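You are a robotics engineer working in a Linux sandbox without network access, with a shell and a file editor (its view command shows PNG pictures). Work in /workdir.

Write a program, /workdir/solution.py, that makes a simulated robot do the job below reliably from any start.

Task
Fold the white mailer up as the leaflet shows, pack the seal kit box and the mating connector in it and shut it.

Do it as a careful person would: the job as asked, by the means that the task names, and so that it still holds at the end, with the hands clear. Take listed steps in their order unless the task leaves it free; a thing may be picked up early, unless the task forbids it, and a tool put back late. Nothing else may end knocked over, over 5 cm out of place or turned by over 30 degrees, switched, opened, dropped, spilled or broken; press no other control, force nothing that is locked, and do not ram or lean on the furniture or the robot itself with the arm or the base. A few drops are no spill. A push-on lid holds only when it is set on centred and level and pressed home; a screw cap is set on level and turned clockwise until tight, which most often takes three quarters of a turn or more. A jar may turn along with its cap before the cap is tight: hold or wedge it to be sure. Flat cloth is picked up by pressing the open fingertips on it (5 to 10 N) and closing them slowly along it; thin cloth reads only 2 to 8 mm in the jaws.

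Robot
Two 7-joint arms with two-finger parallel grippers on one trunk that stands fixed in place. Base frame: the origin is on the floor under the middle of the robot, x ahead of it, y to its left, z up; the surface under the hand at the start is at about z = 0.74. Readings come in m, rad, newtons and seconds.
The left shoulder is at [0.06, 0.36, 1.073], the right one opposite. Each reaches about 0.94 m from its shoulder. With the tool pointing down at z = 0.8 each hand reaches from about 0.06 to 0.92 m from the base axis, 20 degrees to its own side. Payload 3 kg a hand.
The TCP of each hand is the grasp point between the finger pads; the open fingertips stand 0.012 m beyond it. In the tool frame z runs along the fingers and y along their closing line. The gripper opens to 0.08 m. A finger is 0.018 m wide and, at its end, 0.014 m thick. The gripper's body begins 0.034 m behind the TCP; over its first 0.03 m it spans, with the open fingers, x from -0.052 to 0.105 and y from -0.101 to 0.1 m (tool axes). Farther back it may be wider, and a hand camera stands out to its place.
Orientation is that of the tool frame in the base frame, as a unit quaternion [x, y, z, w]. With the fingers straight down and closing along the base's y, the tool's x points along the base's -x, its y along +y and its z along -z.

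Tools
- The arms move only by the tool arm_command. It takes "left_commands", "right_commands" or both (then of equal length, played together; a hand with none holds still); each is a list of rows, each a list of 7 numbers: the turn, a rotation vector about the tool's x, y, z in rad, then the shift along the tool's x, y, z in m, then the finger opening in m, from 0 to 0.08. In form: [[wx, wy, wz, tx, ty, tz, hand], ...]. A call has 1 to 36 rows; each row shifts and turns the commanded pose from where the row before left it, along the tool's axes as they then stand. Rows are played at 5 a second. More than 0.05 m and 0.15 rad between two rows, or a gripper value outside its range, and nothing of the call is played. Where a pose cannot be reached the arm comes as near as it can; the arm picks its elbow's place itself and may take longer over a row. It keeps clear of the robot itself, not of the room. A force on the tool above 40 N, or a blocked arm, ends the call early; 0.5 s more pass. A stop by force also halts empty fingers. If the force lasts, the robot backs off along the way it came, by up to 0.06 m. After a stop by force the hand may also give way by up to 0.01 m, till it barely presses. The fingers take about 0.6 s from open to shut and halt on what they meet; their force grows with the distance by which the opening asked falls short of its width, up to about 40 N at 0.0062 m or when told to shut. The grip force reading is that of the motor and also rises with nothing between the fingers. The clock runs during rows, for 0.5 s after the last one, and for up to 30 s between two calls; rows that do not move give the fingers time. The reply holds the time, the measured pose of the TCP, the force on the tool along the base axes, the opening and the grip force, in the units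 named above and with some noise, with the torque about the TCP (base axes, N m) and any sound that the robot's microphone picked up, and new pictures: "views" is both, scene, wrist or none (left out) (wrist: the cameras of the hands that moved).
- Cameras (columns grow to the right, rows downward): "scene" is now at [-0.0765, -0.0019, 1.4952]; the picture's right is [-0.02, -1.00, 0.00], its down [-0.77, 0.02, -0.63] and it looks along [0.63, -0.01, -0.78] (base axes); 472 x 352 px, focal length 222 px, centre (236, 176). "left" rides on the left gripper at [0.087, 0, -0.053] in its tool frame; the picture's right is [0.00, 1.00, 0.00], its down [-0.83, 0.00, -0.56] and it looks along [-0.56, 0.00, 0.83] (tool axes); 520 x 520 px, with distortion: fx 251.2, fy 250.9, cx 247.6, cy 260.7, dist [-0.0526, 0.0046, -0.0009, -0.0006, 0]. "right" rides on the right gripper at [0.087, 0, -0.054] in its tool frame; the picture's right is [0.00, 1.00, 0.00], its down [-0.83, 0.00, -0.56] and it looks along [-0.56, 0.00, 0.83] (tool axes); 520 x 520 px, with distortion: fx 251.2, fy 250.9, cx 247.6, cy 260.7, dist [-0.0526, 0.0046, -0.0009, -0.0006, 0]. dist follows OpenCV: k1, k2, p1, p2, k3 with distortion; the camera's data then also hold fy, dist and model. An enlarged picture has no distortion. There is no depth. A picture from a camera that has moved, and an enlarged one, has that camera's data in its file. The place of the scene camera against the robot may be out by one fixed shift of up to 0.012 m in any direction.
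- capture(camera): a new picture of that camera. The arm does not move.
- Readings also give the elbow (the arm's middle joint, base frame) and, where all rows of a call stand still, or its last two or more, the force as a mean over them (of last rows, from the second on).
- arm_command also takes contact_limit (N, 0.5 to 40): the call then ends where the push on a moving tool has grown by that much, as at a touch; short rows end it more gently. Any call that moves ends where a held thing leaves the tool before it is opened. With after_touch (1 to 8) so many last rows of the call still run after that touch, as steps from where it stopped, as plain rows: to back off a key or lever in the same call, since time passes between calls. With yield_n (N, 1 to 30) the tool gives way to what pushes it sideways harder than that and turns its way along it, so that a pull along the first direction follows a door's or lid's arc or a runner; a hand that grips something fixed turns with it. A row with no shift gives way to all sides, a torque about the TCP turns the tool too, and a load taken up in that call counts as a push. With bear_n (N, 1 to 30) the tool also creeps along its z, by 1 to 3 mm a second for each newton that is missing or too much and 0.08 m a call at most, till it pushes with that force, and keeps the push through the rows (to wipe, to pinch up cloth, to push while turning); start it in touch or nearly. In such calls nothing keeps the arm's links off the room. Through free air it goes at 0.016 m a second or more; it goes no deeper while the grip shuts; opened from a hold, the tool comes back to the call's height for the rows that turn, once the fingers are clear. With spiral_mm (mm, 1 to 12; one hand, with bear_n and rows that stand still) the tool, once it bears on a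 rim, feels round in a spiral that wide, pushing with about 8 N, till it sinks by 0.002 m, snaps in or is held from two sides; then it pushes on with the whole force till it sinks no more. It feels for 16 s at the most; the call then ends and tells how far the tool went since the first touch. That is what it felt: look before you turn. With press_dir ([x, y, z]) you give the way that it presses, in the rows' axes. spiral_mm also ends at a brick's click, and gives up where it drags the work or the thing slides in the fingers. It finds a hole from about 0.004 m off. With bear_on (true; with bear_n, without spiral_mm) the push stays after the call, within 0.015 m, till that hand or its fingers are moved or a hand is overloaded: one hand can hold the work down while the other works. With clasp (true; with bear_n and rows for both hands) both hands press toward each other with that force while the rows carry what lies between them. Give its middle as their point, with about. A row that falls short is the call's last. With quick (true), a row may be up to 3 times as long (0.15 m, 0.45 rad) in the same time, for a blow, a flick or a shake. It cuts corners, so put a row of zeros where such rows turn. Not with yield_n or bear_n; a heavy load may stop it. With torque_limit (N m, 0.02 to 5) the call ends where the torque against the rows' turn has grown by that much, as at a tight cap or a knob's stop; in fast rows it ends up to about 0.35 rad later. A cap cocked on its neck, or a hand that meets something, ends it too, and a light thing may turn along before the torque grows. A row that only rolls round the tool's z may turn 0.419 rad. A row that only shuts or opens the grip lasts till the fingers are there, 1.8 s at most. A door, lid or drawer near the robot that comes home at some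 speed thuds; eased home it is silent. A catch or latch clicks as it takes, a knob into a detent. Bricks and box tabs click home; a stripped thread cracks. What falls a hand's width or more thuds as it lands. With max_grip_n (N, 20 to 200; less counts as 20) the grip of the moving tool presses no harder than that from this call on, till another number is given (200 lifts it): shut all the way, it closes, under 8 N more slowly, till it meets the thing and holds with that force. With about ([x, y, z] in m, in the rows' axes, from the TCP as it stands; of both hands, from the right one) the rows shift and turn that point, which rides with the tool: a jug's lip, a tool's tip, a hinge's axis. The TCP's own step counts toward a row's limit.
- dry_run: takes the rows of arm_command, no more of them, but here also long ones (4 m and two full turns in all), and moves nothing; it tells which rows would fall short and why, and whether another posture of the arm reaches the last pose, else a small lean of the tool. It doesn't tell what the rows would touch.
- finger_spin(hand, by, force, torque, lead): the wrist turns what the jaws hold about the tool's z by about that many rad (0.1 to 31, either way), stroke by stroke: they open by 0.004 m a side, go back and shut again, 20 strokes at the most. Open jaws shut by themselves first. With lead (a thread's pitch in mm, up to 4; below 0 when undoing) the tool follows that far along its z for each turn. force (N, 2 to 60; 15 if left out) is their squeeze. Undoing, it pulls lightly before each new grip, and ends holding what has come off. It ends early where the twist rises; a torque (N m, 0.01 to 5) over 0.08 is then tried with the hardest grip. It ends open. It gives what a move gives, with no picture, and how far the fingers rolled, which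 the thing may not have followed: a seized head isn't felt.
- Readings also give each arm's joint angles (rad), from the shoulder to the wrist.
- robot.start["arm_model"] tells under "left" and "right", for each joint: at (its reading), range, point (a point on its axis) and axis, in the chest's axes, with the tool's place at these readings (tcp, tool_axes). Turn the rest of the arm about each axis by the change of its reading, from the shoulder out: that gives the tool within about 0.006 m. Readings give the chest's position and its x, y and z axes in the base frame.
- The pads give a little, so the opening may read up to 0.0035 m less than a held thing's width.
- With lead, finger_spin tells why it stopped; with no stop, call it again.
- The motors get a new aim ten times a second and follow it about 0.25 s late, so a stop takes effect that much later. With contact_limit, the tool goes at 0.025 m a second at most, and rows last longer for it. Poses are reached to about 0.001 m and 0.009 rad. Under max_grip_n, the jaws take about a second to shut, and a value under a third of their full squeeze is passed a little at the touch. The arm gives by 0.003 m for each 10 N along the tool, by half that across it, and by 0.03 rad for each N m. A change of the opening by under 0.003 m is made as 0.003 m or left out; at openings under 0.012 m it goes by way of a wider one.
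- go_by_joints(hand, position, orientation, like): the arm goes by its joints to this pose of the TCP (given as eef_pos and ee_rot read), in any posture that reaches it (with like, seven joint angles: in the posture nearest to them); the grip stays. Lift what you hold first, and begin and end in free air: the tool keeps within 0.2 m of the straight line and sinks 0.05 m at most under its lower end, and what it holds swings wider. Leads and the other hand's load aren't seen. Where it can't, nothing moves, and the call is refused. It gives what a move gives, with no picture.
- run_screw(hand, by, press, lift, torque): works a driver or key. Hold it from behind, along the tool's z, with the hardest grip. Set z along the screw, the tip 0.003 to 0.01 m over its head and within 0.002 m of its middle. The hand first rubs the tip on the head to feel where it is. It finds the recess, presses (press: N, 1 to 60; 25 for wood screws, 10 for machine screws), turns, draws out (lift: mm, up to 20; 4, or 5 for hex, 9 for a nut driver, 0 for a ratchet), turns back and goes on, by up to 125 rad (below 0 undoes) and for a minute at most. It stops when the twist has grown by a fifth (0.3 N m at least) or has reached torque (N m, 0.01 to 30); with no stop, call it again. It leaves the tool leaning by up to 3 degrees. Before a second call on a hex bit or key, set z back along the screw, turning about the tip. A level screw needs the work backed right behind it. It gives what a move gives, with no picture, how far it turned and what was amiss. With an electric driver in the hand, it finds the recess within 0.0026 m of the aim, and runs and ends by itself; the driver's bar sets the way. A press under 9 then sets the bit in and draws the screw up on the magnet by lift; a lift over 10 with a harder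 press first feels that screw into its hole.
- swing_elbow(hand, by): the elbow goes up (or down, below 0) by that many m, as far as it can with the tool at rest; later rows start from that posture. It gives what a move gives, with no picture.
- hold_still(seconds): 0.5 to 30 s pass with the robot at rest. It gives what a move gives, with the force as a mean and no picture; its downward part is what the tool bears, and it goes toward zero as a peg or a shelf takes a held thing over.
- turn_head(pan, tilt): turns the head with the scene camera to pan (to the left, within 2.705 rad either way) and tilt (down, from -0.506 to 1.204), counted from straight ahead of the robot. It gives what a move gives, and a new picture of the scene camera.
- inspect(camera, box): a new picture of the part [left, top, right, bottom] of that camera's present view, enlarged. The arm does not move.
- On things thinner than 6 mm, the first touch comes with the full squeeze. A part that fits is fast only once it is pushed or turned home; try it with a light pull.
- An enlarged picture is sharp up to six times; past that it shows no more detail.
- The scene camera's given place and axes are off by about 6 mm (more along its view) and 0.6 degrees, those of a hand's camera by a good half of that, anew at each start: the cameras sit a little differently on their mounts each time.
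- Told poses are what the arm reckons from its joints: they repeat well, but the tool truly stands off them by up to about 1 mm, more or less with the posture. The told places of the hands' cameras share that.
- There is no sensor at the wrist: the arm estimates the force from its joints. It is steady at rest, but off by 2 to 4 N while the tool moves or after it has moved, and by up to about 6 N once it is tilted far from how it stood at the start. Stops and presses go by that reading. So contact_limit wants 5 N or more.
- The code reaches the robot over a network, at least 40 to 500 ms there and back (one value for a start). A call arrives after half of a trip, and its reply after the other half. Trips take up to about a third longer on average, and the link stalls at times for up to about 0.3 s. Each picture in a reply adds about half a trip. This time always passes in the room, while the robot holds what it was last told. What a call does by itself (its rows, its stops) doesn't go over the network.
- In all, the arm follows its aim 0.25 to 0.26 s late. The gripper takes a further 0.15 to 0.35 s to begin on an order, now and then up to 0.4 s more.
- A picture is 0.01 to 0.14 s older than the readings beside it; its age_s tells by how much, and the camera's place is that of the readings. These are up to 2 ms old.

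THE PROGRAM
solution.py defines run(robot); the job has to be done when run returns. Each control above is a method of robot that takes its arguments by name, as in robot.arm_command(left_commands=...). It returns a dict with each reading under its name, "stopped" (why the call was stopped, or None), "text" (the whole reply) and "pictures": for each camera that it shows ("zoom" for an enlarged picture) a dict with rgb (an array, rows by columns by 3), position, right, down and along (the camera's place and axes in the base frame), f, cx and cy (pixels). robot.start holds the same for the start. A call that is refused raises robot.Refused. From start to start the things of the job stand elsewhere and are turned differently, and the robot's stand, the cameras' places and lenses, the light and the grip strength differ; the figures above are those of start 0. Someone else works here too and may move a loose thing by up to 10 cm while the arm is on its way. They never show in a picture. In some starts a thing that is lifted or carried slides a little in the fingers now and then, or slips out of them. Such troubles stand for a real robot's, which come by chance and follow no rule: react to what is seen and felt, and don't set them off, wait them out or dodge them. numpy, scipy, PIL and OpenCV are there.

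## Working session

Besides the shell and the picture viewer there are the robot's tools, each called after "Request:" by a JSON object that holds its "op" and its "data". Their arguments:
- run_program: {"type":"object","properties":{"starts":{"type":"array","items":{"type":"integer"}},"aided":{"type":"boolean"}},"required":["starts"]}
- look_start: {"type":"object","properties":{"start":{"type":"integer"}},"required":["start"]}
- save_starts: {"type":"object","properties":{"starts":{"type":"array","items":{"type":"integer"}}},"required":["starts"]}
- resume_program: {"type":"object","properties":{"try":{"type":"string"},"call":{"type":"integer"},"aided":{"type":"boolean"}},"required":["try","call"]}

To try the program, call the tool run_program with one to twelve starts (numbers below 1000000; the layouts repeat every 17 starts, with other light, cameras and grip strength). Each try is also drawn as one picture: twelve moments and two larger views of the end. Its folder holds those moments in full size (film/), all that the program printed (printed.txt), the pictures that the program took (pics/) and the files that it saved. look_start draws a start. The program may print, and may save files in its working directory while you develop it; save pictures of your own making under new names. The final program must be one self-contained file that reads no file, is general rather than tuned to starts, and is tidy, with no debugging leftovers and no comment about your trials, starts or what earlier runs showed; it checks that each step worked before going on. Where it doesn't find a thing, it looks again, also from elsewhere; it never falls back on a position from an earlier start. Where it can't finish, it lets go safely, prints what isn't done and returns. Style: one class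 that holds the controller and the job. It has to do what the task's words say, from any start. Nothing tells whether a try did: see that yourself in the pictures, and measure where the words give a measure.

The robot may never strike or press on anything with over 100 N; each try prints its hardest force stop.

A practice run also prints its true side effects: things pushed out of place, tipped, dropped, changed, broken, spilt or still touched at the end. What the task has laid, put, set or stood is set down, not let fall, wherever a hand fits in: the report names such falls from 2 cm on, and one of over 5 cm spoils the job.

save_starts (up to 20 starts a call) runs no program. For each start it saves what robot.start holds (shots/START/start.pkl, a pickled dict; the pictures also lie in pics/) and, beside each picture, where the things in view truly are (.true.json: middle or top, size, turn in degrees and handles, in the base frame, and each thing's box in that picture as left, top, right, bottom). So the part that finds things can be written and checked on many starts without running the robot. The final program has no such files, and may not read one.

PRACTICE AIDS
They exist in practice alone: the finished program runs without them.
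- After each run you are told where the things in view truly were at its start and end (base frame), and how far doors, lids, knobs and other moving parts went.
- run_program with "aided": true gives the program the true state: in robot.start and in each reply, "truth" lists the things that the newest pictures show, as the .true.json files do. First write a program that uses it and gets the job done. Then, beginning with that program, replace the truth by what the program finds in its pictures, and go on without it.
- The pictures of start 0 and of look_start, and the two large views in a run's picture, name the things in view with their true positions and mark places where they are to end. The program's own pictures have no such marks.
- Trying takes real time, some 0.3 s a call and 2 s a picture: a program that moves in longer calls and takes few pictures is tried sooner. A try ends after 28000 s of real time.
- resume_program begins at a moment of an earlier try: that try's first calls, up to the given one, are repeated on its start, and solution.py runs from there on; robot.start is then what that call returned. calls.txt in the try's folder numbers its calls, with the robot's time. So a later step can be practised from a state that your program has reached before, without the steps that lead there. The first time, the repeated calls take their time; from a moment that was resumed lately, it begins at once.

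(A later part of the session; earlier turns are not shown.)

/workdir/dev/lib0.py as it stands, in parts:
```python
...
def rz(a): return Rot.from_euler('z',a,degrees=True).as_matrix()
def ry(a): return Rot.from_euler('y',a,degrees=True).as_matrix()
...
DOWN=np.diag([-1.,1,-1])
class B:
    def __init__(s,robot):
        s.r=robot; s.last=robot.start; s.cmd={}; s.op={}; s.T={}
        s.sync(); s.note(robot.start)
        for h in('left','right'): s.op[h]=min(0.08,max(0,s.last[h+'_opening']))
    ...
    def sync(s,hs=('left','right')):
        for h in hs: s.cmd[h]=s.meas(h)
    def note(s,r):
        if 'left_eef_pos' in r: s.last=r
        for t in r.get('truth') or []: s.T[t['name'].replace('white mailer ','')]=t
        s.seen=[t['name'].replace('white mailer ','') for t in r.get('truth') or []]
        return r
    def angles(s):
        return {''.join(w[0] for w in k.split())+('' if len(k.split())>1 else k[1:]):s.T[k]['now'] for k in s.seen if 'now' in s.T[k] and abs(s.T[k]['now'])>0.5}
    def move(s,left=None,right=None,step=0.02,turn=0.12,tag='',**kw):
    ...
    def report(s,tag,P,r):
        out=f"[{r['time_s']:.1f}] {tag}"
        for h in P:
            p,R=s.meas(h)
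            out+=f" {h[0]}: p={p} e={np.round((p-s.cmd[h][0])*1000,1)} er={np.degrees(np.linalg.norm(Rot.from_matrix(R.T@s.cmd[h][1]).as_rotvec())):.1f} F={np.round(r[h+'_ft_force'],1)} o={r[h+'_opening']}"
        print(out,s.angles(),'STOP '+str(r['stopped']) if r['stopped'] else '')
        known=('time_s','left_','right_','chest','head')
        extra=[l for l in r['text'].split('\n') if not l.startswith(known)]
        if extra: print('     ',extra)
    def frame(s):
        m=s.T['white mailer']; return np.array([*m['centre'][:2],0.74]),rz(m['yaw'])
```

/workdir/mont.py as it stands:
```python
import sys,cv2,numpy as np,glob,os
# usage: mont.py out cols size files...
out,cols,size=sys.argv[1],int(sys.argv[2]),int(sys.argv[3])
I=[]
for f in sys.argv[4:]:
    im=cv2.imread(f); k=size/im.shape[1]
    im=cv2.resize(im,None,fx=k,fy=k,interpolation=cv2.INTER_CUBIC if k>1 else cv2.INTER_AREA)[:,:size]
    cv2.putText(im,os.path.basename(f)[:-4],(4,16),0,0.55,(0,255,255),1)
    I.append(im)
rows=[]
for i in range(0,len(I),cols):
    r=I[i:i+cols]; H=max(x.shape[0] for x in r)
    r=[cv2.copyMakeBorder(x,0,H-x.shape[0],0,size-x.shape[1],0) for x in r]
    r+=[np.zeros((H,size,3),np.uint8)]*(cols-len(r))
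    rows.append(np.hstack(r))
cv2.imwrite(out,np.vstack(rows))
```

View /workdir/pics/a.png

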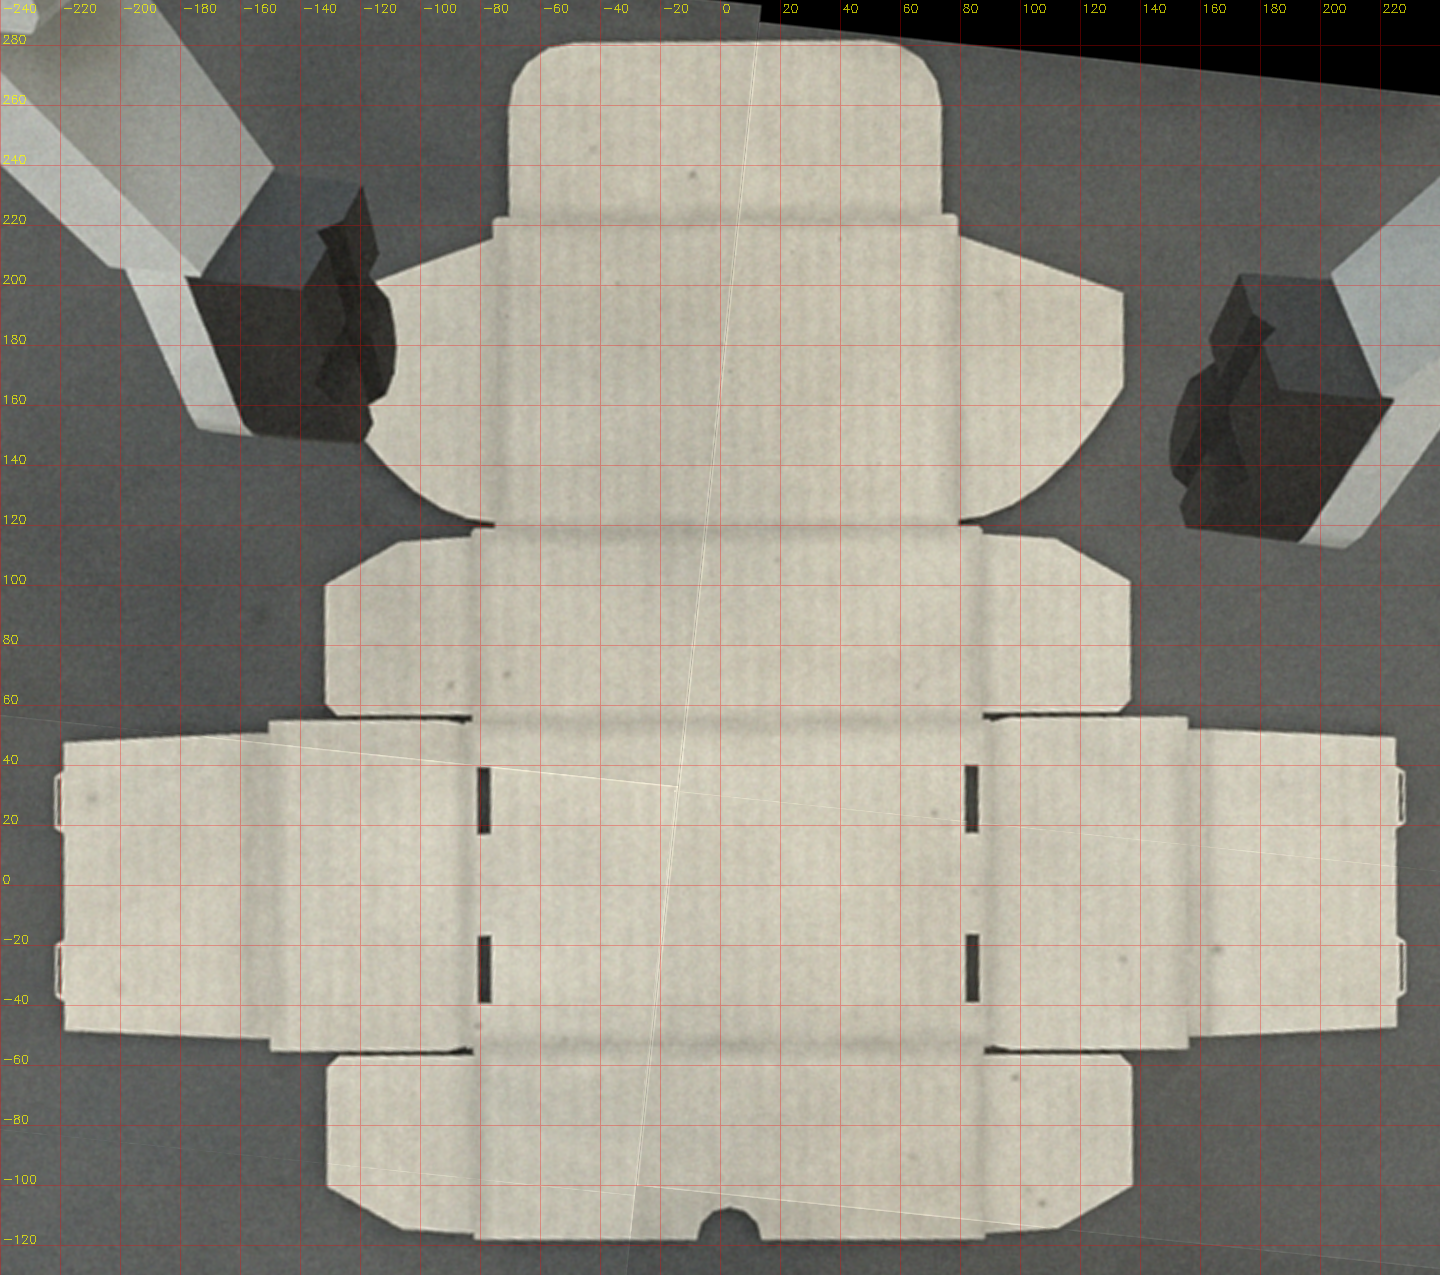

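View /workdir/pics/b.png

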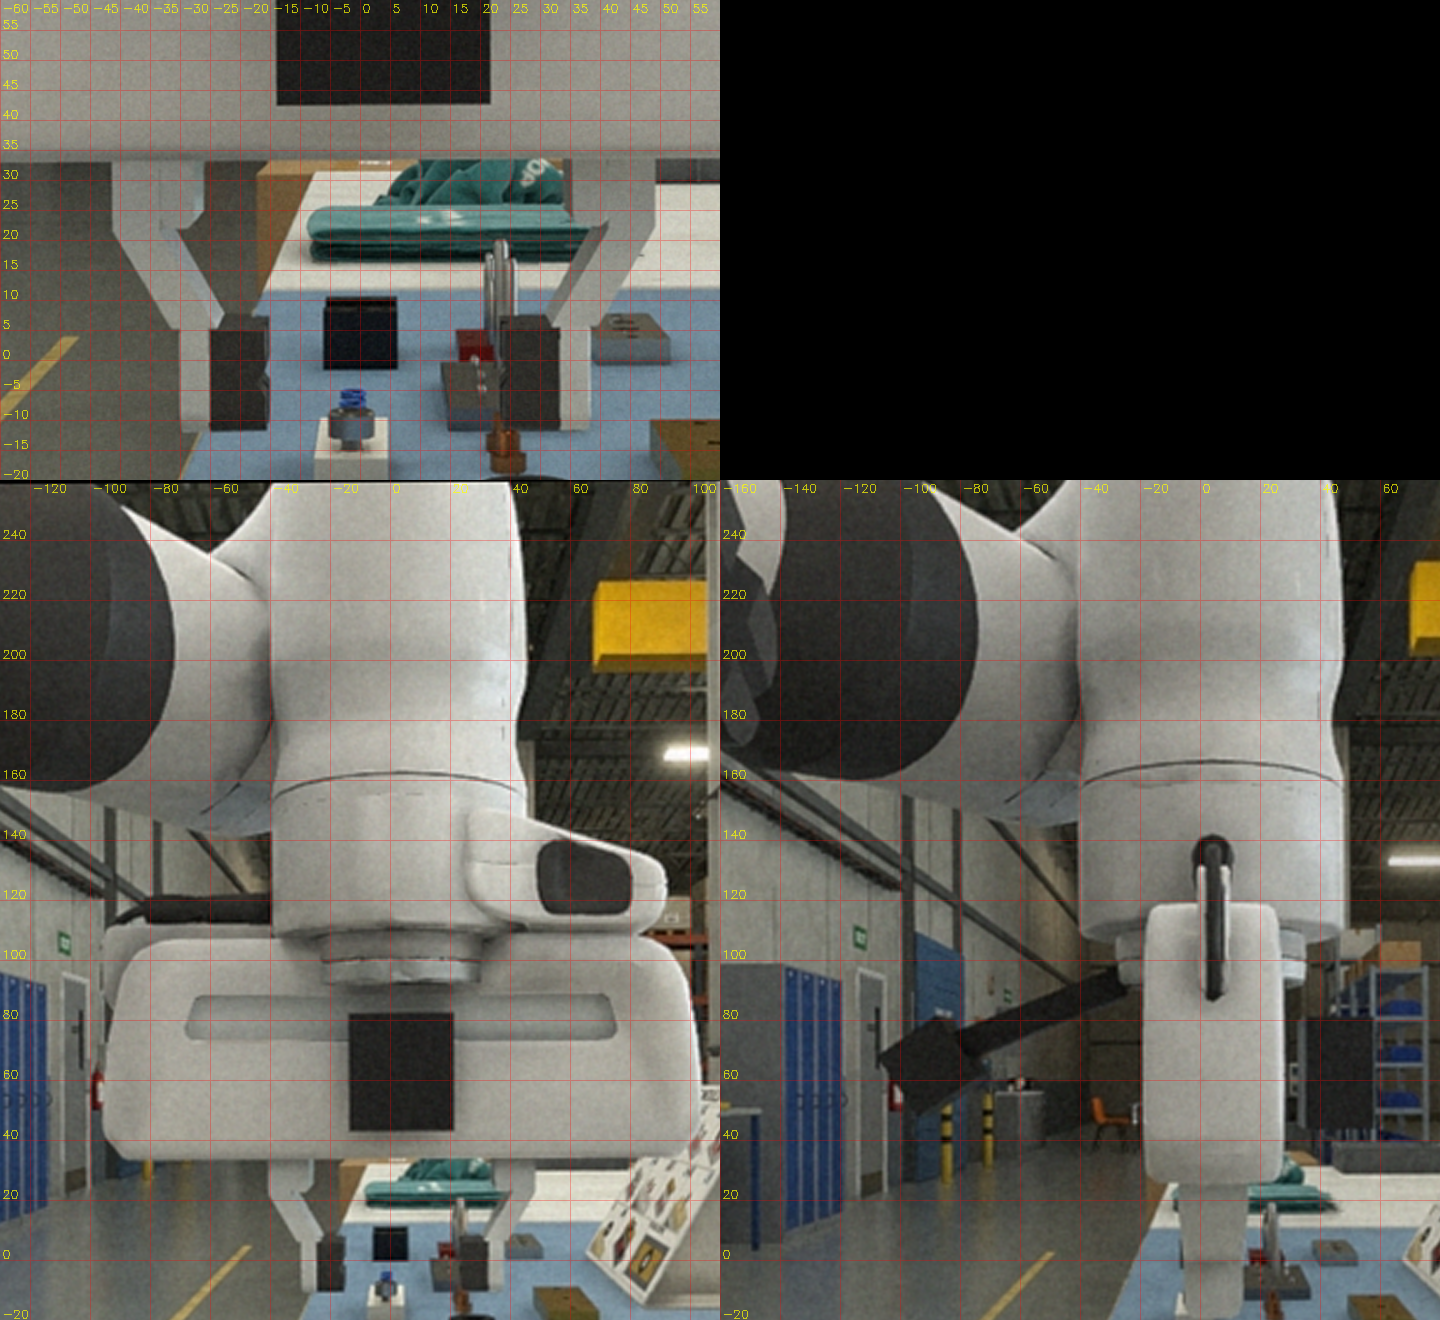

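```bash
cd /workdir; cat >> dev/lib0.py <<'EOF'
    def W(s,x,y,z): return s.c+s.M@np.array([x,y,z])/1000
    def tip(s,x,y,z,R,o=None,at=(0,0,12)):
        """pose that puts the tool point `at` (mm) on mailer point x,y,z; R in mailer axes"""
        Rw=s.M@R
        return (s.W(x,y,z)-Rw@np.array(at)/1000,Rw,o)
    def still(s,h,n=3,tag='still',**kw):
        return s.move(**{h:[(None,None)]*n},tag=tag,**kw)
    def zoom(s,P,half=45,cam='scene'):
        c=s.r.start['pictures']['scene']; d=np.array(P)-c['position']
        u=c['cx']+c['f']*(d@c['right'])/(d@c['along']); v=c['cy']+c['f']*(d@c['down'])/(d@c['along'])
        r=s.note(s.r.inspect(camera='scene',box=[int(u-half),int(v-half*.75),int(u+half),int(v+half*.75)]))
        print('   zoom',s.angles(),s.T['white mailer']['centre'],s.T['white mailer']['yaw'],s.T['white mailer']['tilt'])
# tool pointing down, camera towards mailer -y, closing along mailer x
D0=rz(90)@DOWN
EOF
cat > dev/e2.py <<'EOF'
def run(robot):
    b=B(robot)
    b.c,b.M=b.frame()
    RL=ry(-35)@rz(-90)@D0   # leaning to the left, camera outwards
    print('RL',RL)
    b.move(left=[b.tip(-120,10,100,RL,0.0)],right=[b.tip(45,-135,100,D0,0.0)],step=0.04,tag='above')
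    b.move(left=[b.tip(-100,10,15,RL)],right=[b.tip(45,-135,8,D0)],step=0.02,tag='low')
    b.zoom(b.W(0,0,30))
    for z in (4,2,1,0,-1,-2):
        b.move(right=[b.tip(45,-135,z,D0)]*4,tag=f'z{z}')
    b.move(right=[b.tip(45,-135,3,D0)]*4,tag=f'z3')
    for z in (10,9,8,7,6,5):
        b.move(left=[b.tip(-100,10,z,RL)]*4,tag=f'z{z}')
    b.move(right=[b.tip(45,-135,0.8,D0)]*4,tag=f'z1',views='wrist')
    for y in (-130,-129,-128,-127,-126):
        b.move(right=[b.tip(45,y,0.8,D0)]*4,tag=f'y{y}')
    b.zoom(b.W(0,0,30))
    for a in (5,10,20,30,45,60,75,90):
        t=np.radians(a)
        b.move(right=[b.tip(45,-54-63*np.cos(t),0.8+63*np.sin(t),D0,at=(-9,0,12))]*3,step=0.003,tag=f'a{a}')
        if a in(20,90): b.zoom(b.W(0,0,30))
    b.move(right=[b.tip(45,-135,63,D0)]*3,step=0.005,tag='rel')
    b.note(robot.hold_still(seconds=5))
    b.zoom(b.W(0,0,30))
EOF
cat dev/lib0.py dev/e2.py > solution.py
```

```text
(no output)
```

Request:
{"op": "run_program", "data": {"starts": [15], "aided": true}}

```text
start 15: the program ran to its end; ended at 61 s after 36 calls; force stops 0; side effects: spares box left side is still touched; picture: runs/004_start15/film.png
truly, at the start (base frame, m): white mailer middle [0.589, -0.096, 0.741], turned -84.0 degrees; seal kit box middle [0.46, 0.204, 0.749], turned 83.0 degrees; white mailer inside top [0.593, -0.095, 0.743], turned -84.0 degrees; mating connector middle [0.658, -0.402, 0.75], turned 49.0 degrees; white mailer right front ear middle [0.516, -0.213, 0.741], turned to -0.0 degrees (shut 90.0, open 0.0); white mailer right inner wall middle [0.609, -0.287, 0.741], turned to 0.0 degrees (shut 90.0, open 0.0); white mailer left inner wall middle [0.568, 0.095, 0.741], turned to 0.0 degrees (shut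 90.0, open 0.0); white mailer right wall top middle [0.606, -0.252, 0.741], turned to 0.0 degrees (shut 90.0, open 0.0); white mailer left wall top middle [0.572, 0.06, 0.741], turned to 0.0 degrees (shut 90.0, open 0.0); white mailer right outer wall middle [0.602, -0.216, 0.741], turned to -0.0 degrees (shut 90.0, open 0.0); white mailer left outer wall middle [0.576, 0.025, 0.741], turned to -0.0 degrees (shut 90.0, open 0.0); white mailer left front ear middle [0.492, 0.003, 0.741], turned to -0.0 degrees (shut 90.0, open 0.0); white mailer front wall middle [0.503, -0.105, 0.741], turned to 0.0 degrees (shut 90.0, open 0.0); white mailer left back ear middle [0.662, 0.022, 0.741], turned to 0.0 degrees (shut 90.0, open 0.0); white mailer right back ear middle [0.685, -0.195, 0.741], turned to 0.0 degrees (shut 90.0, open 0.0); white mailer left lid wing middle [0.748, 0.023, 0.741], turned to 0.0 degrees (shut 90.0, open 0.0)
truly, at the end (base frame, m): white mailer middle [0.59, -0.096, 0.741], turned -83.0 degrees; seal kit box middle [0.46, 0.204, 0.749], turned 83.0 degrees; white mailer inside top [0.594, -0.095, 0.743], turned -83.0 degrees; mating connector middle [0.658, -0.402, 0.75], turned 49.0 degrees; white mailer left outer wall middle [0.576, 0.025, 0.741], turned to -0.0 degrees (shut 90.0, open 0.0); white mailer left wall top middle [0.572, 0.06, 0.741], turned to 0.0 degrees (shut 90.0, open 0.0); white mailer left back ear middle [0.662, 0.022, 0.742], turned to 0.0 degrees (shut 90.0, open 0.0); white mailer left inner wall middle [0.568, 0.095, 0.742], turned to -0.0 degrees (shut 90.0, open 0.0); white mailer left front ear middle [0.493, 0.002, 0.742], turned to 0.0 degrees (shut 90.0, open 0.0); white mailer front wall middle [0.505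, -0.106, 0.742], turned to 0.2 degrees (shut 90.0, open 0.0); white mailer right front ear middle [0.519, -0.214, 0.742], turned to 0.0 degrees (shut 90.0, open 0.0); white mailer back wall middle [0.676, -0.085, 0.741], turned to 0.0 degrees (shut 90.0, open 0.0); white mailer left lid wing middle [0.749, 0.025, 0.742], turned to 0.0 degrees (shut 90.0, open 0.0); white mailer right outer wall middle [0.604, -0.216, 0.742], turned to -0.0 degrees (shut 90.0, open 0.0); white mailer right wall top middle [0.609, -0.251, 0.741], turned to -0.0 degrees (shut 90.0, open 0.0); white mailer lid middle [0.761, -0.076, 0.741], turned to 0.0 degrees (shut 90.0, open 0.0)
truly, parts that move: white mailer right front ear turns from 90 (shut) to 0 (open) degrees: -0 at the start, -0 to -0 on the way, 0 at the end; white mailer right inner wall turns from 90 (shut) to 0 (open) degrees: 0 at the start, 0 to 0 on the way, 0 at the end; white mailer left inner wall turns from 90 (shut) to 0 (open) degrees: 0 at the start, 0 to 0 on the way, -0 at the end; white mailer right wall top turns from 90 (shut) to 0 (open) degrees: 0 at the start, 0 to 0 on the way, -0 at the end; white mailer left wall top turns from 90 (shut) to 0 (open) degrees: 0 at the start, 0 to 0 on the way, 0 at the end; white mailer right outer wall turns from 90 (shut) to 0 (open) degrees: -0 at the start, -0 to -0 on the way, -0 at the end; white mailer left outer wall turns from 90 (shut) to 0 (open) degrees: -0 at the start, -0 to -0 on the way, -0 at the end; white mailer left front ear turns from 90 (shut) to 0 (open) degrees: -0 at the start, -0 to -0 on the way, 0 at the end
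 F=[-0.6 -2.3 -1. ] o=0.0 {} 
      ["right joints allow a turn about the tool's z of: [2.443, -4.887]"]
[29.4] y-129 r: p=[ 0.4652 -0.1547  0.7532] e=[-0.2 -0.5  0.4] er=0.2 F=[-0.9 -2.3 -1.4] o=0.0 {} 
      ["right joints allow a turn about the tool's z of: [2.443, -4.887]"]
[30.9] y-128 r: p=[ 0.4665 -0.1542  0.7532] e=[ 0.1 -0.1  0.4] er=0.2 F=[-1.2 -1.3 -1.3] o=0.0 {} 
      ["right joints allow a turn about the tool's z of: [2.443, -4.887]"]
[32.4] y-127 r: p=[ 0.4671 -0.154   0.7535] e=[-0.3  0.   0.7] er=0.2 F=[-2.4 -1.3 -1. ] o=0.0 {} 
      ["right joints allow a turn about the tool's z of: [2.443, -4.887]"]
[33.9] y-126 r: p=[ 0.4678 -0.1543  0.7535] e=[-0.6 -0.4  0.7] er=0.2 F=[-2.3 -2.2 -0.9] o=0.0 {} 
      ["right joints allow a turn about the tool's z of: [2.443, -4.887]"]
   zoom {} [0.59, -0.096, 0.741] -84.0 0
[35.7] a5 r: p=[ 0.4686 -0.1544  0.7583] e=[-0.  -0.5  0. ] er=0.2 F=[-0.7 -0.8 -1.7] o=0.0 {} 
      ["right joints allow a turn about the tool's z of: [2.443, -4.887]"]
[37.1] a10 r: p=[ 0.4698 -0.1536  0.7641] e=[0.5 0.2 0.4] er=0.2 F=[-0.6 -1.7  0.1] o=0.0 {} 
      ["right joints allow a turn about the tool's z of: [2.443, -4.887]"]
[39.0] a20 r: p=[ 0.4723 -0.1539  0.7747] e=[ 0.1 -0.4  0.4] er=0.2 F=[-0.6 -1.5 -1.5] o=0.0 {} 
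      ["right joints allow a turn about the tool's z of: [2.443, -4.887]"]
   zoom {} [0.59, -0.096, 0.741] -83.0 0
[41.2] a30 r: p=[ 0.4768 -0.1536  0.7844] e=[ 0.  -0.6  0.1] er=0.2 F=[-0.7 -1.3 -0.8] o=0.0 {} 
      ["right joints allow a turn about the tool's z of: [2.443, -4.712]"]
[43.5] a45 r: p=[ 0.4872 -0.1518  0.7981] e=[0.5 0.2 0.8] er=0.2 F=[-0.2 -1.6  0.1] o=0.0 {} 
      ["right joints allow a turn about the tool's z of: [2.443, -4.712]"]
[45.8] a60 r: p=[ 0.5001 -0.1505  0.8082] e=[0.4 0.1 0.8] er=0.2 F=[-0.3 -0.9 -1.4] o=0.0 {} 
      ["right joints allow a turn about the tool's z of: [2.443, -4.712]"]
[48.1] a75 r: p=[ 0.5149 -0.1495  0.8138] e=[ 0.1 -0.5  0.1] er=0.2 F=[-0.9 -0.8 -0.9] o=0.0 {} 
      ["right joints allow a turn about the tool's z of: [2.443, -4.712]"]
[50.4] a90 r: p=[ 0.5313 -0.1473  0.8169] e=[0.3 0.  1.1] er=0.2 F=[-1.  -0.9 -2.1] o=0.0 {} 
      ["right joints allow a turn about the tool's z of: [2.443, -4.712]"]
   zoom {} [0.59, -0.096, 0.741] -83.0 0
[54.7] rel r: p=[ 0.4597 -0.1549  0.8151] e=[ 0.3 -0.   0.1] er=0.2 F=[-0.9 -0.8 -0.4] o=0.0 {} 
      ["right joints allow a turn about the tool's z of: [2.443, -4.712]"]
   zoom {} [0.59, -0.096, 0.741] -83.0 0
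```

```bash
cd /workdir; grep -v "joints allow" runs/004_start15/printed.txt | head -32; python3 mont.py pics/a.png 3 500 $(ls runs/004_start15/pics/*.png | tail -n +4)
```

```text
RL [[-0.8192  0.      0.5736]
 [ 0.      1.      0.    ]
 [-0.5736  0.     -0.8192]]
[3.4] above l: p=[0.5857 0.0307 0.8509] e=[ 0.  -0.5  1.1] er=0.3 F=[-0.1 -1.4  0.8] o=0.0 r: p=[ 0.4599 -0.1547  0.8523] e=[0.5 0.2 0.3] er=0.2 F=[-0.3 -1.7  0.2] o=0.0 {} 
[5.1] low l: p=[0.5875 0.0114 0.765 ] e=[-0.3  0.1  0.2] er=0.2 F=[ 1.1 -1.   1.2] o=0.0 r: p=[ 0.4593 -0.1552  0.7606] e=[-0.1 -0.3  0.6] er=0.2 F=[-0.7 -1.2 -0.5] o=0.0 {} 
   zoom {} [0.589, -0.096, 0.741] -84.0 0
[6.9] z4 r: p=[ 0.4595 -0.1552  0.7559] e=[ 0.1 -0.3 -0.1] er=0.2 F=[-0.7 -0.8 -0.4] o=0.0 {} 
[8.4] z2 r: p=[ 0.4596 -0.155   0.7547] e=[ 0.2 -0.1  0.7] er=0.2 F=[-0.7 -0.6 -0.6] o=0.0 {} 
[9.9] z1 r: p=[ 0.4595 -0.1553  0.7537] e=[ 0.1 -0.4  0.7] er=0.2 F=[-0.4 -0.5 -0.9] o=0.0 {} 
[11.4] z0 r: p=[ 0.4595 -0.155   0.7527] e=[ 0.1 -0.1  0.7] er=0.2 F=[-1.4 -0.4 -0.9] o=0.0 {} 
[12.9] z-1 r: p=[ 0.4595 -0.155   0.7525] e=[ 0.1 -0.1  1.5] er=0.1 F=[-2.  -0.6  1.9] o=0.0 {} 
[14.4] z-2 r: p=[ 0.4595 -0.155   0.7525] e=[ 0.1 -0.1  2.5] er=0.1 F=[-3.  -1.1  5. ] o=0.0 {} 
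[15.9] z3 r: p=[ 0.4594 -0.1554  0.7554] e=[-0.  -0.5  0.4] er=0.2 F=[-0.5 -0.7 -1. ] o=0.0 {} 
[17.4] z10 l: p=[0.5878 0.0119 0.7598] e=[ 0.   0.6 -0. ] er=0.2 F=[ 0.1 -1.   1. ] o=0.0 {} 
[18.9] z9 l: p=[0.5876 0.0116 0.759 ] e=[-0.2  0.3  0.2] er=0.2 F=[ 0.1 -0.2  1. ] o=0.0 {} 
[20.4] z8 l: p=[0.5876 0.0118 0.7583] e=[-0.2  0.5  0.5] er=0.2 F=[ 0.  -0.4  1.4] o=0.0 {} 
[21.9] z7 l: p=[0.5876 0.0118 0.7583] e=[-0.2  0.5  1.5] er=0.2 F=[-0.4 -0.4  3.6] o=0.0 {} 
[23.4] z6 l: p=[0.5876 0.0118 0.7582] e=[-0.2  0.5  2.4] er=0.2 F=[-1.  -0.2  6. ] o=0.0 {} 
[24.9] z5 l: p=[0.5876 0.0118 0.7582] e=[-0.2  0.5  3.4] er=0.1 F=[-1.8  0.1  8.3] o=0.0 {} 
[26.4] z1 r: p=[ 0.4592 -0.1554  0.7537] e=[-0.2 -0.5  0.9] er=0.2 F=[-1.3 -1.3 -0.3] o=0.0 {} 
[27.9] y-130 r: p=[ 0.4645 -0.1547  0.7532] e=[ 0.1 -0.4  0.4] er=0.2 F=[-0.6 -2.3 -1. ] o=0.0 {} 
[29.4] y-129 r: p=[ 0.4652 -0.1547  0.7532] e=[-0.2 -0.5  0.4] er=0.2 F=[-0.9 -2.3 -1.4] o=0.0 {} 
[30.9] y-128 r: p=[ 0.4665 -0.1542  0.7532] e=[ 0.1 -0.1  0.4] er=0.2 F=[-1.2 -1.3 -1.3] o=0.0 {} 
[32.4] y-127 r: p=[ 0.4671 -0.154   0.7535] e=[-0.3  0.   0.7] er=0.2 F=[-2.4 -1.3 -1. ] o=0.0 {} 
[33.9] y-126 r: p=[ 0.4678 -0.1543  0.7535] e=[-0.6 -0.4  0.7] er=0.2 F=[-2.3 -2.2 -0.9] o=0.0 {} 
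   zoom {} [0.59, -0.096, 0.741] -84.0 0
[35.7] a5 r: p=[ 0.4686 -0.1544  0.7583] e=[-0.  -0.5  0. ] er=0.2 F=[-0.7 -0.8 -1.7] o=0.0 {} 
[37.1] a10 r: p=[ 0.4698 -0.1536  0.7641] e=[0.5 0.2 0.4] er=0.2 F=[-0.6 -1.7  0.1] o=0.0 {} 
[39.0] a20 r: p=[ 0.4723 -0.1539  0.7747] e=[ 0.1 -0.4  0.4] er=0.2 F=[-0.6 -1.5 -1.5] o=0.0 {} 
   zoom {} [0.59, -0.096, 0.741] -83.0 0
[41.2] a30 r: p=[ 0.4768 -0.1536  0.7844] e=[ 0.  -0.6  0.1] er=0.2 F=[-0.7 -1.3 -0.8] o=0.0 {} 
[43.5] a45 r: p=[ 0.4872 -0.1518  0.7981] e=[0.5 0.2 0.8] er=0.2 F=[-0.2 -1.6  0.1] o=0.0 {} 
```

View /workdir/pics/a.png

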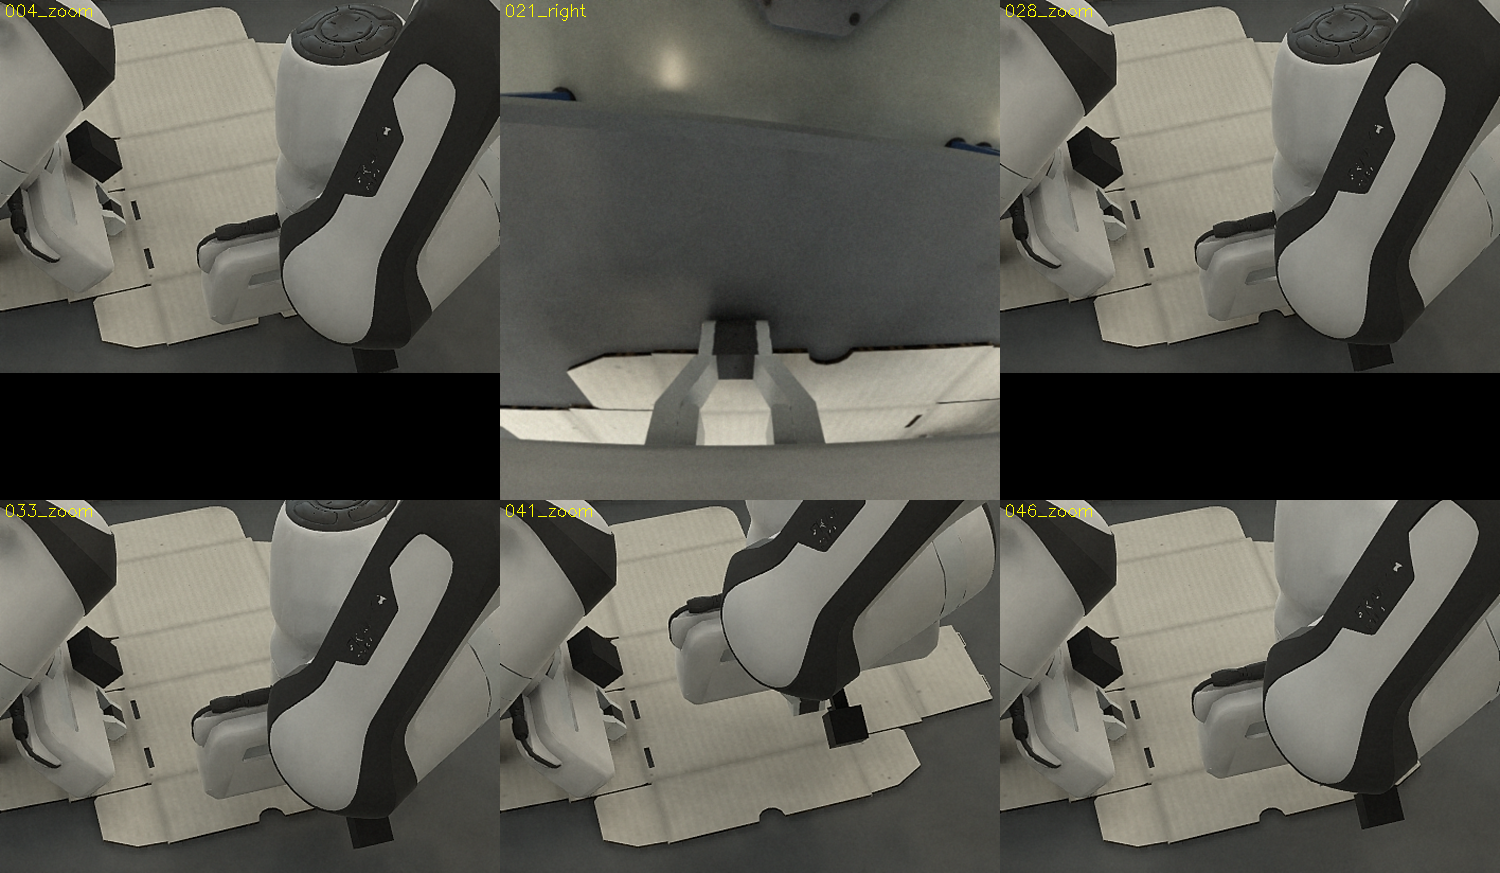

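```bash
cd /workdir; python3 - <<'EOF'
s=open('dev/lib0.py').read()
s=s.replace("known=('time_s','left_','right_','chest','head')","known=('time_s','left_','right_','chest','head','left joints','right joints')")
s=s.replace("""out+=f" {h[0]}: p={p} e=""","""out+=f" {h[0]}: p={np.round(s.M.T@(p+R[:,2]*0.012-s.c)*1000,1)} e=""")
s=s.replace("e={np.round((p-s.cmd[h][0])*1000,1)}","e={np.round(s.M.T@(p-s.cmd[h][0])*1000,1)}").replace("F={np.round(r[h+'_ft_force'],1)} o={r[h+'_opening']}","F={np.round(s.M.T@r[h+'_ft_force'],1)}")
s=s.replace("s.sync(); s.note(robot.start)","s.sync(); s.note(robot.start); s.c=np.zeros(3); s.M=np.eye(3)")
s+='''
def quiet():
    print(' '*2500)
'''
open('dev/lib0.py','w').write(s)
EOF
cat > dev/e2.py <<'EOF'
def run(robot):
    b=B(robot)
    b.c,b.M=b.frame()
    RL=ry(-35)@rz(-90)@D0   # leaning to the left, camera outwards
    b.move(left=[b.tip(-120,0,100,RL,0.07)],right=[b.tip(45,-135,100,D0,0.0)],step=0.04,tag='above')
    b.move(left=[b.tip(-85,0,15,RL)],right=[b.tip(45,-135,8,D0)],step=0.02,tag='low')
    b.move(left=[b.tip(-85,0,1,RL)]*4,step=0.004,tag=f'press')
    b.zoom(b.W(0,0,30))
    b.move(right=[b.tip(45,-135,0.3,D0)]*4,tag=f'z1')
    for y in (-128,-126,-125,-124,-123):
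        b.move(right=[b.tip(45,y,0.3,D0)]*4,tag=f'y{y}')
    b.zoom(b.W(0,0,30))
    for a in (2,5,10,20,30,45,60,75,90):
        t=np.radians(a)
        b.move(right=[b.tip(45,-54-60*np.cos(t),0.3+60*np.sin(t),D0,at=(-9,0,12))]*3,step=0.003,tag=f'a{a}')
        if a in(20,90): b.zoom(b.W(0,0,30))
    b.move(right=[b.tip(45,-135,60,D0)]*3,step=0.005,tag='rel')
    b.note(robot.hold_still(seconds=5))
    b.zoom(b.W(0,0,30))
    quiet()
EOF
cat dev/lib0.py dev/e2.py > solution.py
```

```text
(no output)
```

Request:
{"op": "run_program", "data": {"starts": [15], "aided": true}}

```text
start 15: the program ran to its end; ended at 45 s after 25 calls; force stops 0; side effects: spares box left side is still touched; spares box left inner is still touched; picture: runs/005_start15/film.png
truly, at the start (base frame, m): white mailer middle [0.589, -0.096, 0.741], turned -84.0 degrees; seal kit box middle [0.46, 0.204, 0.749], turned 83.0 degrees; white mailer inside top [0.593, -0.095, 0.743], turned -84.0 degrees; mating connector middle [0.658, -0.402, 0.75], turned 49.0 degrees; white mailer right front ear middle [0.516, -0.213, 0.741], turned to -0.0 degrees (shut 90.0, open 0.0); white mailer right inner wall middle [0.609, -0.287, 0.741], turned to 0.0 degrees (shut 90.0, open 0.0); white mailer left inner wall middle [0.568, 0.095, 0.741], turned to 0.0 degrees (shut 90.0, open 0.0); white mailer right wall top middle [0.606, -0.252, 0.741], turned to 0.0 degrees (shut 90.0, open 0.0); white mailer left wall top middle [0.572, 0.06, 0.741], turned to 0.0 degrees (shut 90.0, open 0.0); white mailer right outer wall middle [0.602, -0.216, 0.741], turned to -0.0 degrees (shut 90.0, open 0.0); white mailer left outer wall middle [0.576, 0.025, 0.741], turned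 to -0.0 degrees (shut 90.0, open 0.0); white mailer left front ear middle [0.492, 0.003, 0.741], turned to -0.0 degrees (shut 90.0, open 0.0); white mailer front wall middle [0.503, -0.105, 0.741], turned to 0.0 degrees (shut 90.0, open 0.0); white mailer left back ear middle [0.662, 0.022, 0.741], turned to 0.0 degrees (shut 90.0, open 0.0); white mailer right back ear middle [0.685, -0.195, 0.741], turned to 0.0 degrees (shut 90.0, open 0.0); white mailer left lid wing middle [0.748, 0.023, 0.741], turned to 0.0 degrees (shut 90.0, open 0.0)
truly, at the end (base frame, m): white mailer middle [0.592, -0.095, 0.742], turned -83.0 degrees; seal kit box middle [0.46, 0.204, 0.749], turned 83.0 degrees; white mailer inside top [0.596, -0.095, 0.743], turned -83.0 degrees; mating connector middle [0.658, -0.402, 0.75], turned 49.0 degrees; white mailer left outer wall middle [0.578, 0.025, 0.741], turned to 0.0 degrees (shut 90.0, open 0.0); white mailer left wall top middle [0.574, 0.06, 0.741], turned to 0.0 degrees (shut 90.0, open 0.0); white mailer left front ear middle [0.495, 0.003, 0.742], turned to 0.3 degrees (shut 90.0, open 0.0); white mailer left back ear middle [0.664, 0.022, 0.742], turned to 0.4 degrees (shut 90.0, open 0.0); white mailer front wall middle [0.506, -0.105, 0.742], turned to 0.8 degrees (shut 90.0, open 0.0); white mailer left inner wall middle [0.57, 0.095, 0.741], turned to -0.0 degrees (shut 90.0, open 0.0); white mailer right front ear middle [0.52, -0.213, 0.742], turned to -0.0 degrees (shut 90.0, open 0.0); white mailer back wall middle [0.678, -0.085, 0.742], turned to -0.0 degrees (shut 90.0, open 0.0); white mailer left lid wing middle [0.75, 0.025, 0.742], turned to 0.4 degrees (shut 90.0, open 0.0); white mailer right outer wall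 middle [0.606, -0.216, 0.742], turned to 0.0 degrees (shut 90.0, open 0.0); white mailer right wall top middle [0.61, -0.251, 0.742], turned to -0.0 degrees (shut 90.0, open 0.0); white mailer lid middle [0.762, -0.076, 0.742], turned to 0.0 degrees (shut 90.0, open 0.0)
truly, parts that move: white mailer right front ear turns from 90 (shut) to 0 (open) degrees: -0 at the start, -0 to -0 on the way, -0 at the end; white mailer right inner wall turns from 90 (shut) to 0 (open) degrees: 0 at the start, 0 to 0 on the way, -0 at the end; white mailer left inner wall turns from 90 (shut) to 0 (open) degrees: 0 at the start, 0 to 0 on the way, -0 at the end; white mailer right wall top turns from 90 (shut) to 0 (open) degrees: 0 at the start, 0 to 0 on the way, -0 at the end; white mailer left wall top turns from 90 (shut) to 0 (open) degrees: 0 at the start, 0 to 0 on the way, 0 at the end; white mailer right outer wall turns from 90 (shut) to 0 (open) degrees: -0 at the start, -0 to -0 on the way, 0 at the end; white mailer left outer wall turns from 90 (shut) to 0 (open) degrees: -0 at the start, -0 to 0.1 on the way, 0 at the end; white mailer left front ear turns from 90 (shut) to 0 (open) degrees: -0 at the start, -0 to 0.3 on the way, 0.3 at the end
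```

```bash
cd /workdir; cat > last.sh <<'EOF'
#!/bin/bash
# last.sh [cols size]: print the log of the newest run and make a montage of its pictures
d=$(ls -td runs/*/ | head -1); echo $d; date
grep -v '^\s*$' $d/printed.txt | cut -c1-260 | tail -${3:-70}
f=$(ls $d/pics/*.png | grep -v '/000_')
[ -n "$f" ] && python3 mont.py pics/a.png ${1:-3} ${2:-470} $f
EOF
chmod +x last.sh; ./last.sh
```

```text
runs/005_start15/
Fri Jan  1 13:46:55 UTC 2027
[3.4] above l: p=[-120.     0.3  100.1] e=[0.  0.4 0.1] er=0.1 F=[ 1.3 -0.1  0.7] r: p=[  44.3 -134.9   99.9] e=[-0.7  0.  -0.1] er=0.2 F=[ 1.1 -1.1  0.2] {} 
[5.1] low l: p=[-84.9   0.2  14.9] e=[ 0.1  0.2 -0.1] er=0.2 F=[0.6 1.3 1.2] r: p=[  44.7 -134.8    8.1] e=[-0.2  0.2  0.1] er=0.3 F=[ 0.5 -0.4 -0.8] {} 
[7.2] press l: p=[-85.    0.1   8. ] e=[-0.   0.1  7. ] er=0.2 F=[-2.3 -3.9 18.4] {} 
   zoom {} [0.589, -0.096, 0.742] -84.0 0
[9.0] z1 r: p=[  45.3 -134.9    0.9] e=[0.3 0.1 0.6] er=0.3 F=[ 1.3 -1.3 -0.9] {} 
[10.5] y-128 r: p=[  45.4 -128.     0.7] e=[ 0.5 -0.1  0.4] er=0.3 F=[ 0.4 -0.7 -0.9] {} 
[12.0] y-126 r: p=[  45.  -126.6    0.4] e=[ 0.  -0.6  0.1] er=0.2 F=[ 0.9 -3.5 -1.1] {} 
[13.5] y-125 r: p=[  45.7 -125.5    0.5] e=[ 0.7 -0.5  0.2] er=0.2 F=[ 0.7 -4.4 -0.7] {} 
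[14.9] y-124 r: p=[  45.2 -125.3    0.5] e=[ 0.2 -1.3  0.2] er=0.2 F=[ 1.6 -5.  -0.5] {} 
[16.4] y-123 r: p=[  45.1 -124.7    0.5] e=[ 0.1 -1.7  0.2] er=0.2 F=[ 1.9 -5.6 -0.4] {} 
   zoom {} [0.592, -0.095, 0.741] -83.0 0
[18.0] a2 r: p=[  45.4 -123.7    2.2] e=[ 0.4 -0.8 -0.2] er=0.3 F=[ 0.2 -4.2 -1.5] {'fw': 1.4} 
[19.5] a5 r: p=[  45.3 -122.5    6. ] e=[0.3 0.3 0.5] er=0.3 F=[ 0.3 -1.7 -1.7] {'fw': 0.8} 
[21.0] a10 r: p=[  45.5 -122.1   10.9] e=[ 0.6 -0.   0.2] er=0.3 F=[-0.3 -1.1  0.2] {'fw': 0.8} 
[22.9] a20 r: p=[  45.1 -119.3   21.1] e=[0.2 0.  0.3] er=0.3 F=[ 0.9 -0.3 -0.9] {'fw': 0.8} 
   zoom {'fw': 0.8} [0.592, -0.095, 0.742] -83.0 0
[25.0] a30 r: p=[  44.9 -115.1   31. ] e=[-0.1 -0.2  0.7] er=0.3 F=[ 0.5 -0.4 -0.8] {'fw': 0.8} 
[27.3] a45 r: p=[  45.7 -105.6   43.2] e=[ 0.7 -0.2  0.5] er=0.3 F=[ 0.3 -0.8 -2.3] {'fw': 0.8} 
[29.6] a60 r: p=[ 45.1 -93.1  53.1] e=[ 0.1 -0.1  0.8] er=0.3 F=[ 1.4  0.3 -0.4] {'fw': 0.8} 
[31.9] a75 r: p=[ 45.3 -78.2  59.2] e=[0.4 0.3 0.9] er=0.3 F=[ 0.7 -1.5 -1.6] {'fw': 0.8} 
[34.2] a90 r: p=[ 45.  -62.4  60.8] e=[0.  0.6 0.5] er=0.3 F=[ 0.6  0.  -0.7] {'fw': 0.8} 
   zoom {'fw': 0.8} [0.592, -0.095, 0.742] -83.0 0
[38.6] rel r: p=[  45.1 -135.    60.9] e=[ 0.1 -0.1  0.9] er=0.3 F=[ 1.7 -0.7 -0.9] {'fw': 0.8} 
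   zoom {'fw': 0.8} [0.592, -0.095, 0.742] -83.0 0
```

```bash
cd /workdir; cat > dev/e2.py <<'EOF'
def run(robot):
    b=B(robot)
    b.c,b.M=b.frame()
    RL=ry(-35)@rz(-90)@D0   # leaning to the left, camera outwards
    b.move(left=[b.tip(-120,0,100,RL,0.07)],right=[b.tip(30,-135,100,D0,0.0)],step=0.04,tag='above')
    b.move(left=[b.tip(-75,0,15,RL)],right=[b.tip(30,-135,8,D0)],step=0.02,tag='low')
    b.move(left=[b.tip(-75,0,-1,RL)]*4,step=0.004,tag=f'press')
    b.zoom(b.W(0,0,30))
    b.move(right=[b.tip(30,-131,0.0,D0)]*3,tag=f'z1')
    def arc(a,r,dz=0):
        t=np.radians(a); return b.tip(30,-54-r*np.cos(t),dz+r*np.sin(t),D0,at=(-9,0,12))
    b.move(right=[arc(0,62),arc(0,59),arc(0,57),arc(3,56),arc(8,55),arc(15,55),arc(22,55)],step=0.01,tag='lift')
    b.zoom(b.W(0,0,30))
    for a in (30,45,60,75,90):
        b.move(right=[arc(a,55)]*3,step=0.005,tag=f'a{a}')
    b.zoom(b.W(0,0,30))
    b.move(right=[b.tip(30,-135,60,D0)]*3,step=0.005,tag='rel')
    b.note(robot.hold_still(seconds=5))
    b.zoom(b.W(0,0,30))
    quiet()
EOF
cat dev/lib0.py dev/e2.py > solution.py
```

```text
(no output)
```

Request:
{"op": "run_program", "data": {"starts": [15], "aided": true}}

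```text
start 15: the program ran to its end; ended at 30 s after 16 calls; force stops 0; side effects: spares box is still touched; spares box left inner is still touched; picture: runs/006_start15/film.png
truly, at the start (base frame, m): white mailer middle [0.589, -0.096, 0.741], turned -84.0 degrees; seal kit box middle [0.46, 0.204, 0.749], turned 83.0 degrees; white mailer inside top [0.593, -0.095, 0.743], turned -84.0 degrees; mating connector middle [0.658, -0.402, 0.75], turned 49.0 degrees; white mailer right front ear middle [0.516, -0.213, 0.741], turned to -0.0 degrees (shut 90.0, open 0.0); white mailer right inner wall middle [0.609, -0.287, 0.741], turned to 0.0 degrees (shut 90.0, open 0.0); white mailer left inner wall middle [0.568, 0.095, 0.741], turned to 0.0 degrees (shut 90.0, open 0.0); white mailer right wall top middle [0.606, -0.252, 0.741], turned to 0.0 degrees (shut 90.0, open 0.0); white mailer left wall top middle [0.572, 0.06, 0.741], turned to 0.0 degrees (shut 90.0, open 0.0); white mailer right outer wall middle [0.602, -0.216, 0.741], turned to -0.0 degrees (shut 90.0, open 0.0); white mailer left outer wall middle [0.576, 0.025, 0.741], turned to -0.0 degrees (shut 90.0, open 0.0); white mailer left front ear middle [0.492, 0.003, 0.741], turned to -0.0 degrees (shut 90.0, open 0.0); white mailer front wall middle [0.503, -0.105, 0.741], turned to 0.0 degrees (shut 90.0, open 0.0); white mailer left back ear middle [0.662, 0.022, 0.741], turned to 0.0 degrees (shut 90.0, open 0.0); white mailer right back ear middle [0.685, -0.195, 0.741], turned to 0.0 degrees (shut 90.0, open 0.0); white mailer left lid wing middle [0.748, 0.023, 0.741], turned to 0.0 degrees (shut 90.0, open 0.0)
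truly, at the end (base frame, m): white mailer middle [0.593, -0.095, 0.741], turned -83.0 degrees; seal kit box middle [0.46, 0.204, 0.749], turned 83.0 degrees; white mailer inside top [0.597, -0.094, 0.743], turned -83.0 degrees; mating connector middle [0.658, -0.402, 0.75], turned 49.0 degrees; white mailer left outer wall middle [0.579, 0.025, 0.741], turned to 0.0 degrees (shut 90.0, open 0.0); white mailer left wall top middle [0.574, 0.061, 0.741], turned to -0.0 degrees (shut 90.0, open 0.0); white mailer left back ear middle [0.665, 0.024, 0.742], turned to 0.0 degrees (shut 90.0, open 0.0); white mailer left front ear middle [0.496, 0.003, 0.742], turned to 0.0 degrees (shut 90.0, open 0.0); white mailer front wall middle [0.508, -0.105, 0.742], turned to 1.0 degrees (shut 90.0, open 0.0); white mailer left inner wall middle [0.57, 0.096, 0.741], turned to 0.0 degrees (shut 90.0, open 0.0); white mailer back wall middle [0.679, -0.084, 0.741], turned to -0.0 degrees (shut 90.0, open 0.0); white mailer right front ear middle [0.522, -0.213, 0.742], turned to 0.0 degrees (shut 90.0, open 0.0); white mailer left lid wing middle [0.751, 0.026, 0.742], turned to 0.0 degrees (shut 90.0, open 0.0); white mailer right outer wall middle [0.608, -0.215, 0.742], turned to -0.0 degrees (shut 90.0, open 0.0); white mailer lid middle [0.764, -0.074, 0.742], turned to -0.0 degrees (shut 90.0, open 0.0); white mailer right wall top middle [0.613, -0.251, 0.742], turned to -0.0 degrees (shut 90.0, open 0.0)
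truly, parts that move: white mailer right front ear turns from 90 (shut) to 0 (open) degrees: -0 at the start, -0 to -0 on the way, 0 at the end; white mailer right inner wall turns from 90 (shut) to 0 (open) degrees: 0 at the start, 0 to 0 on the way, 0 at the end; white mailer left inner wall turns from 90 (shut) to 0 (open) degrees: 0 at the start, 0 to 0 on the way, 0 at the end; white mailer right wall top turns from 90 (shut) to 0 (open) degrees: 0 at the start, 0 to 0 on the way, -0 at the end; white mailer left wall top turns from 90 (shut) to 0 (open) degrees: 0 at the start, 0 to 0 on the way, -0 at the end; white mailer right outer wall turns from 90 (shut) to 0 (open) degrees: -0 at the start, -0 to -0 on the way, -0 at the end; white mailer left outer wall turns from 90 (shut) to 0 (open) degrees: -0 at the start, -0 to -0 on the way, 0 at the end; white mailer left front ear turns from 90 (shut) to 0 (open) degrees: -0 at the start, -0 to -0 on the way, 0 at the end
```

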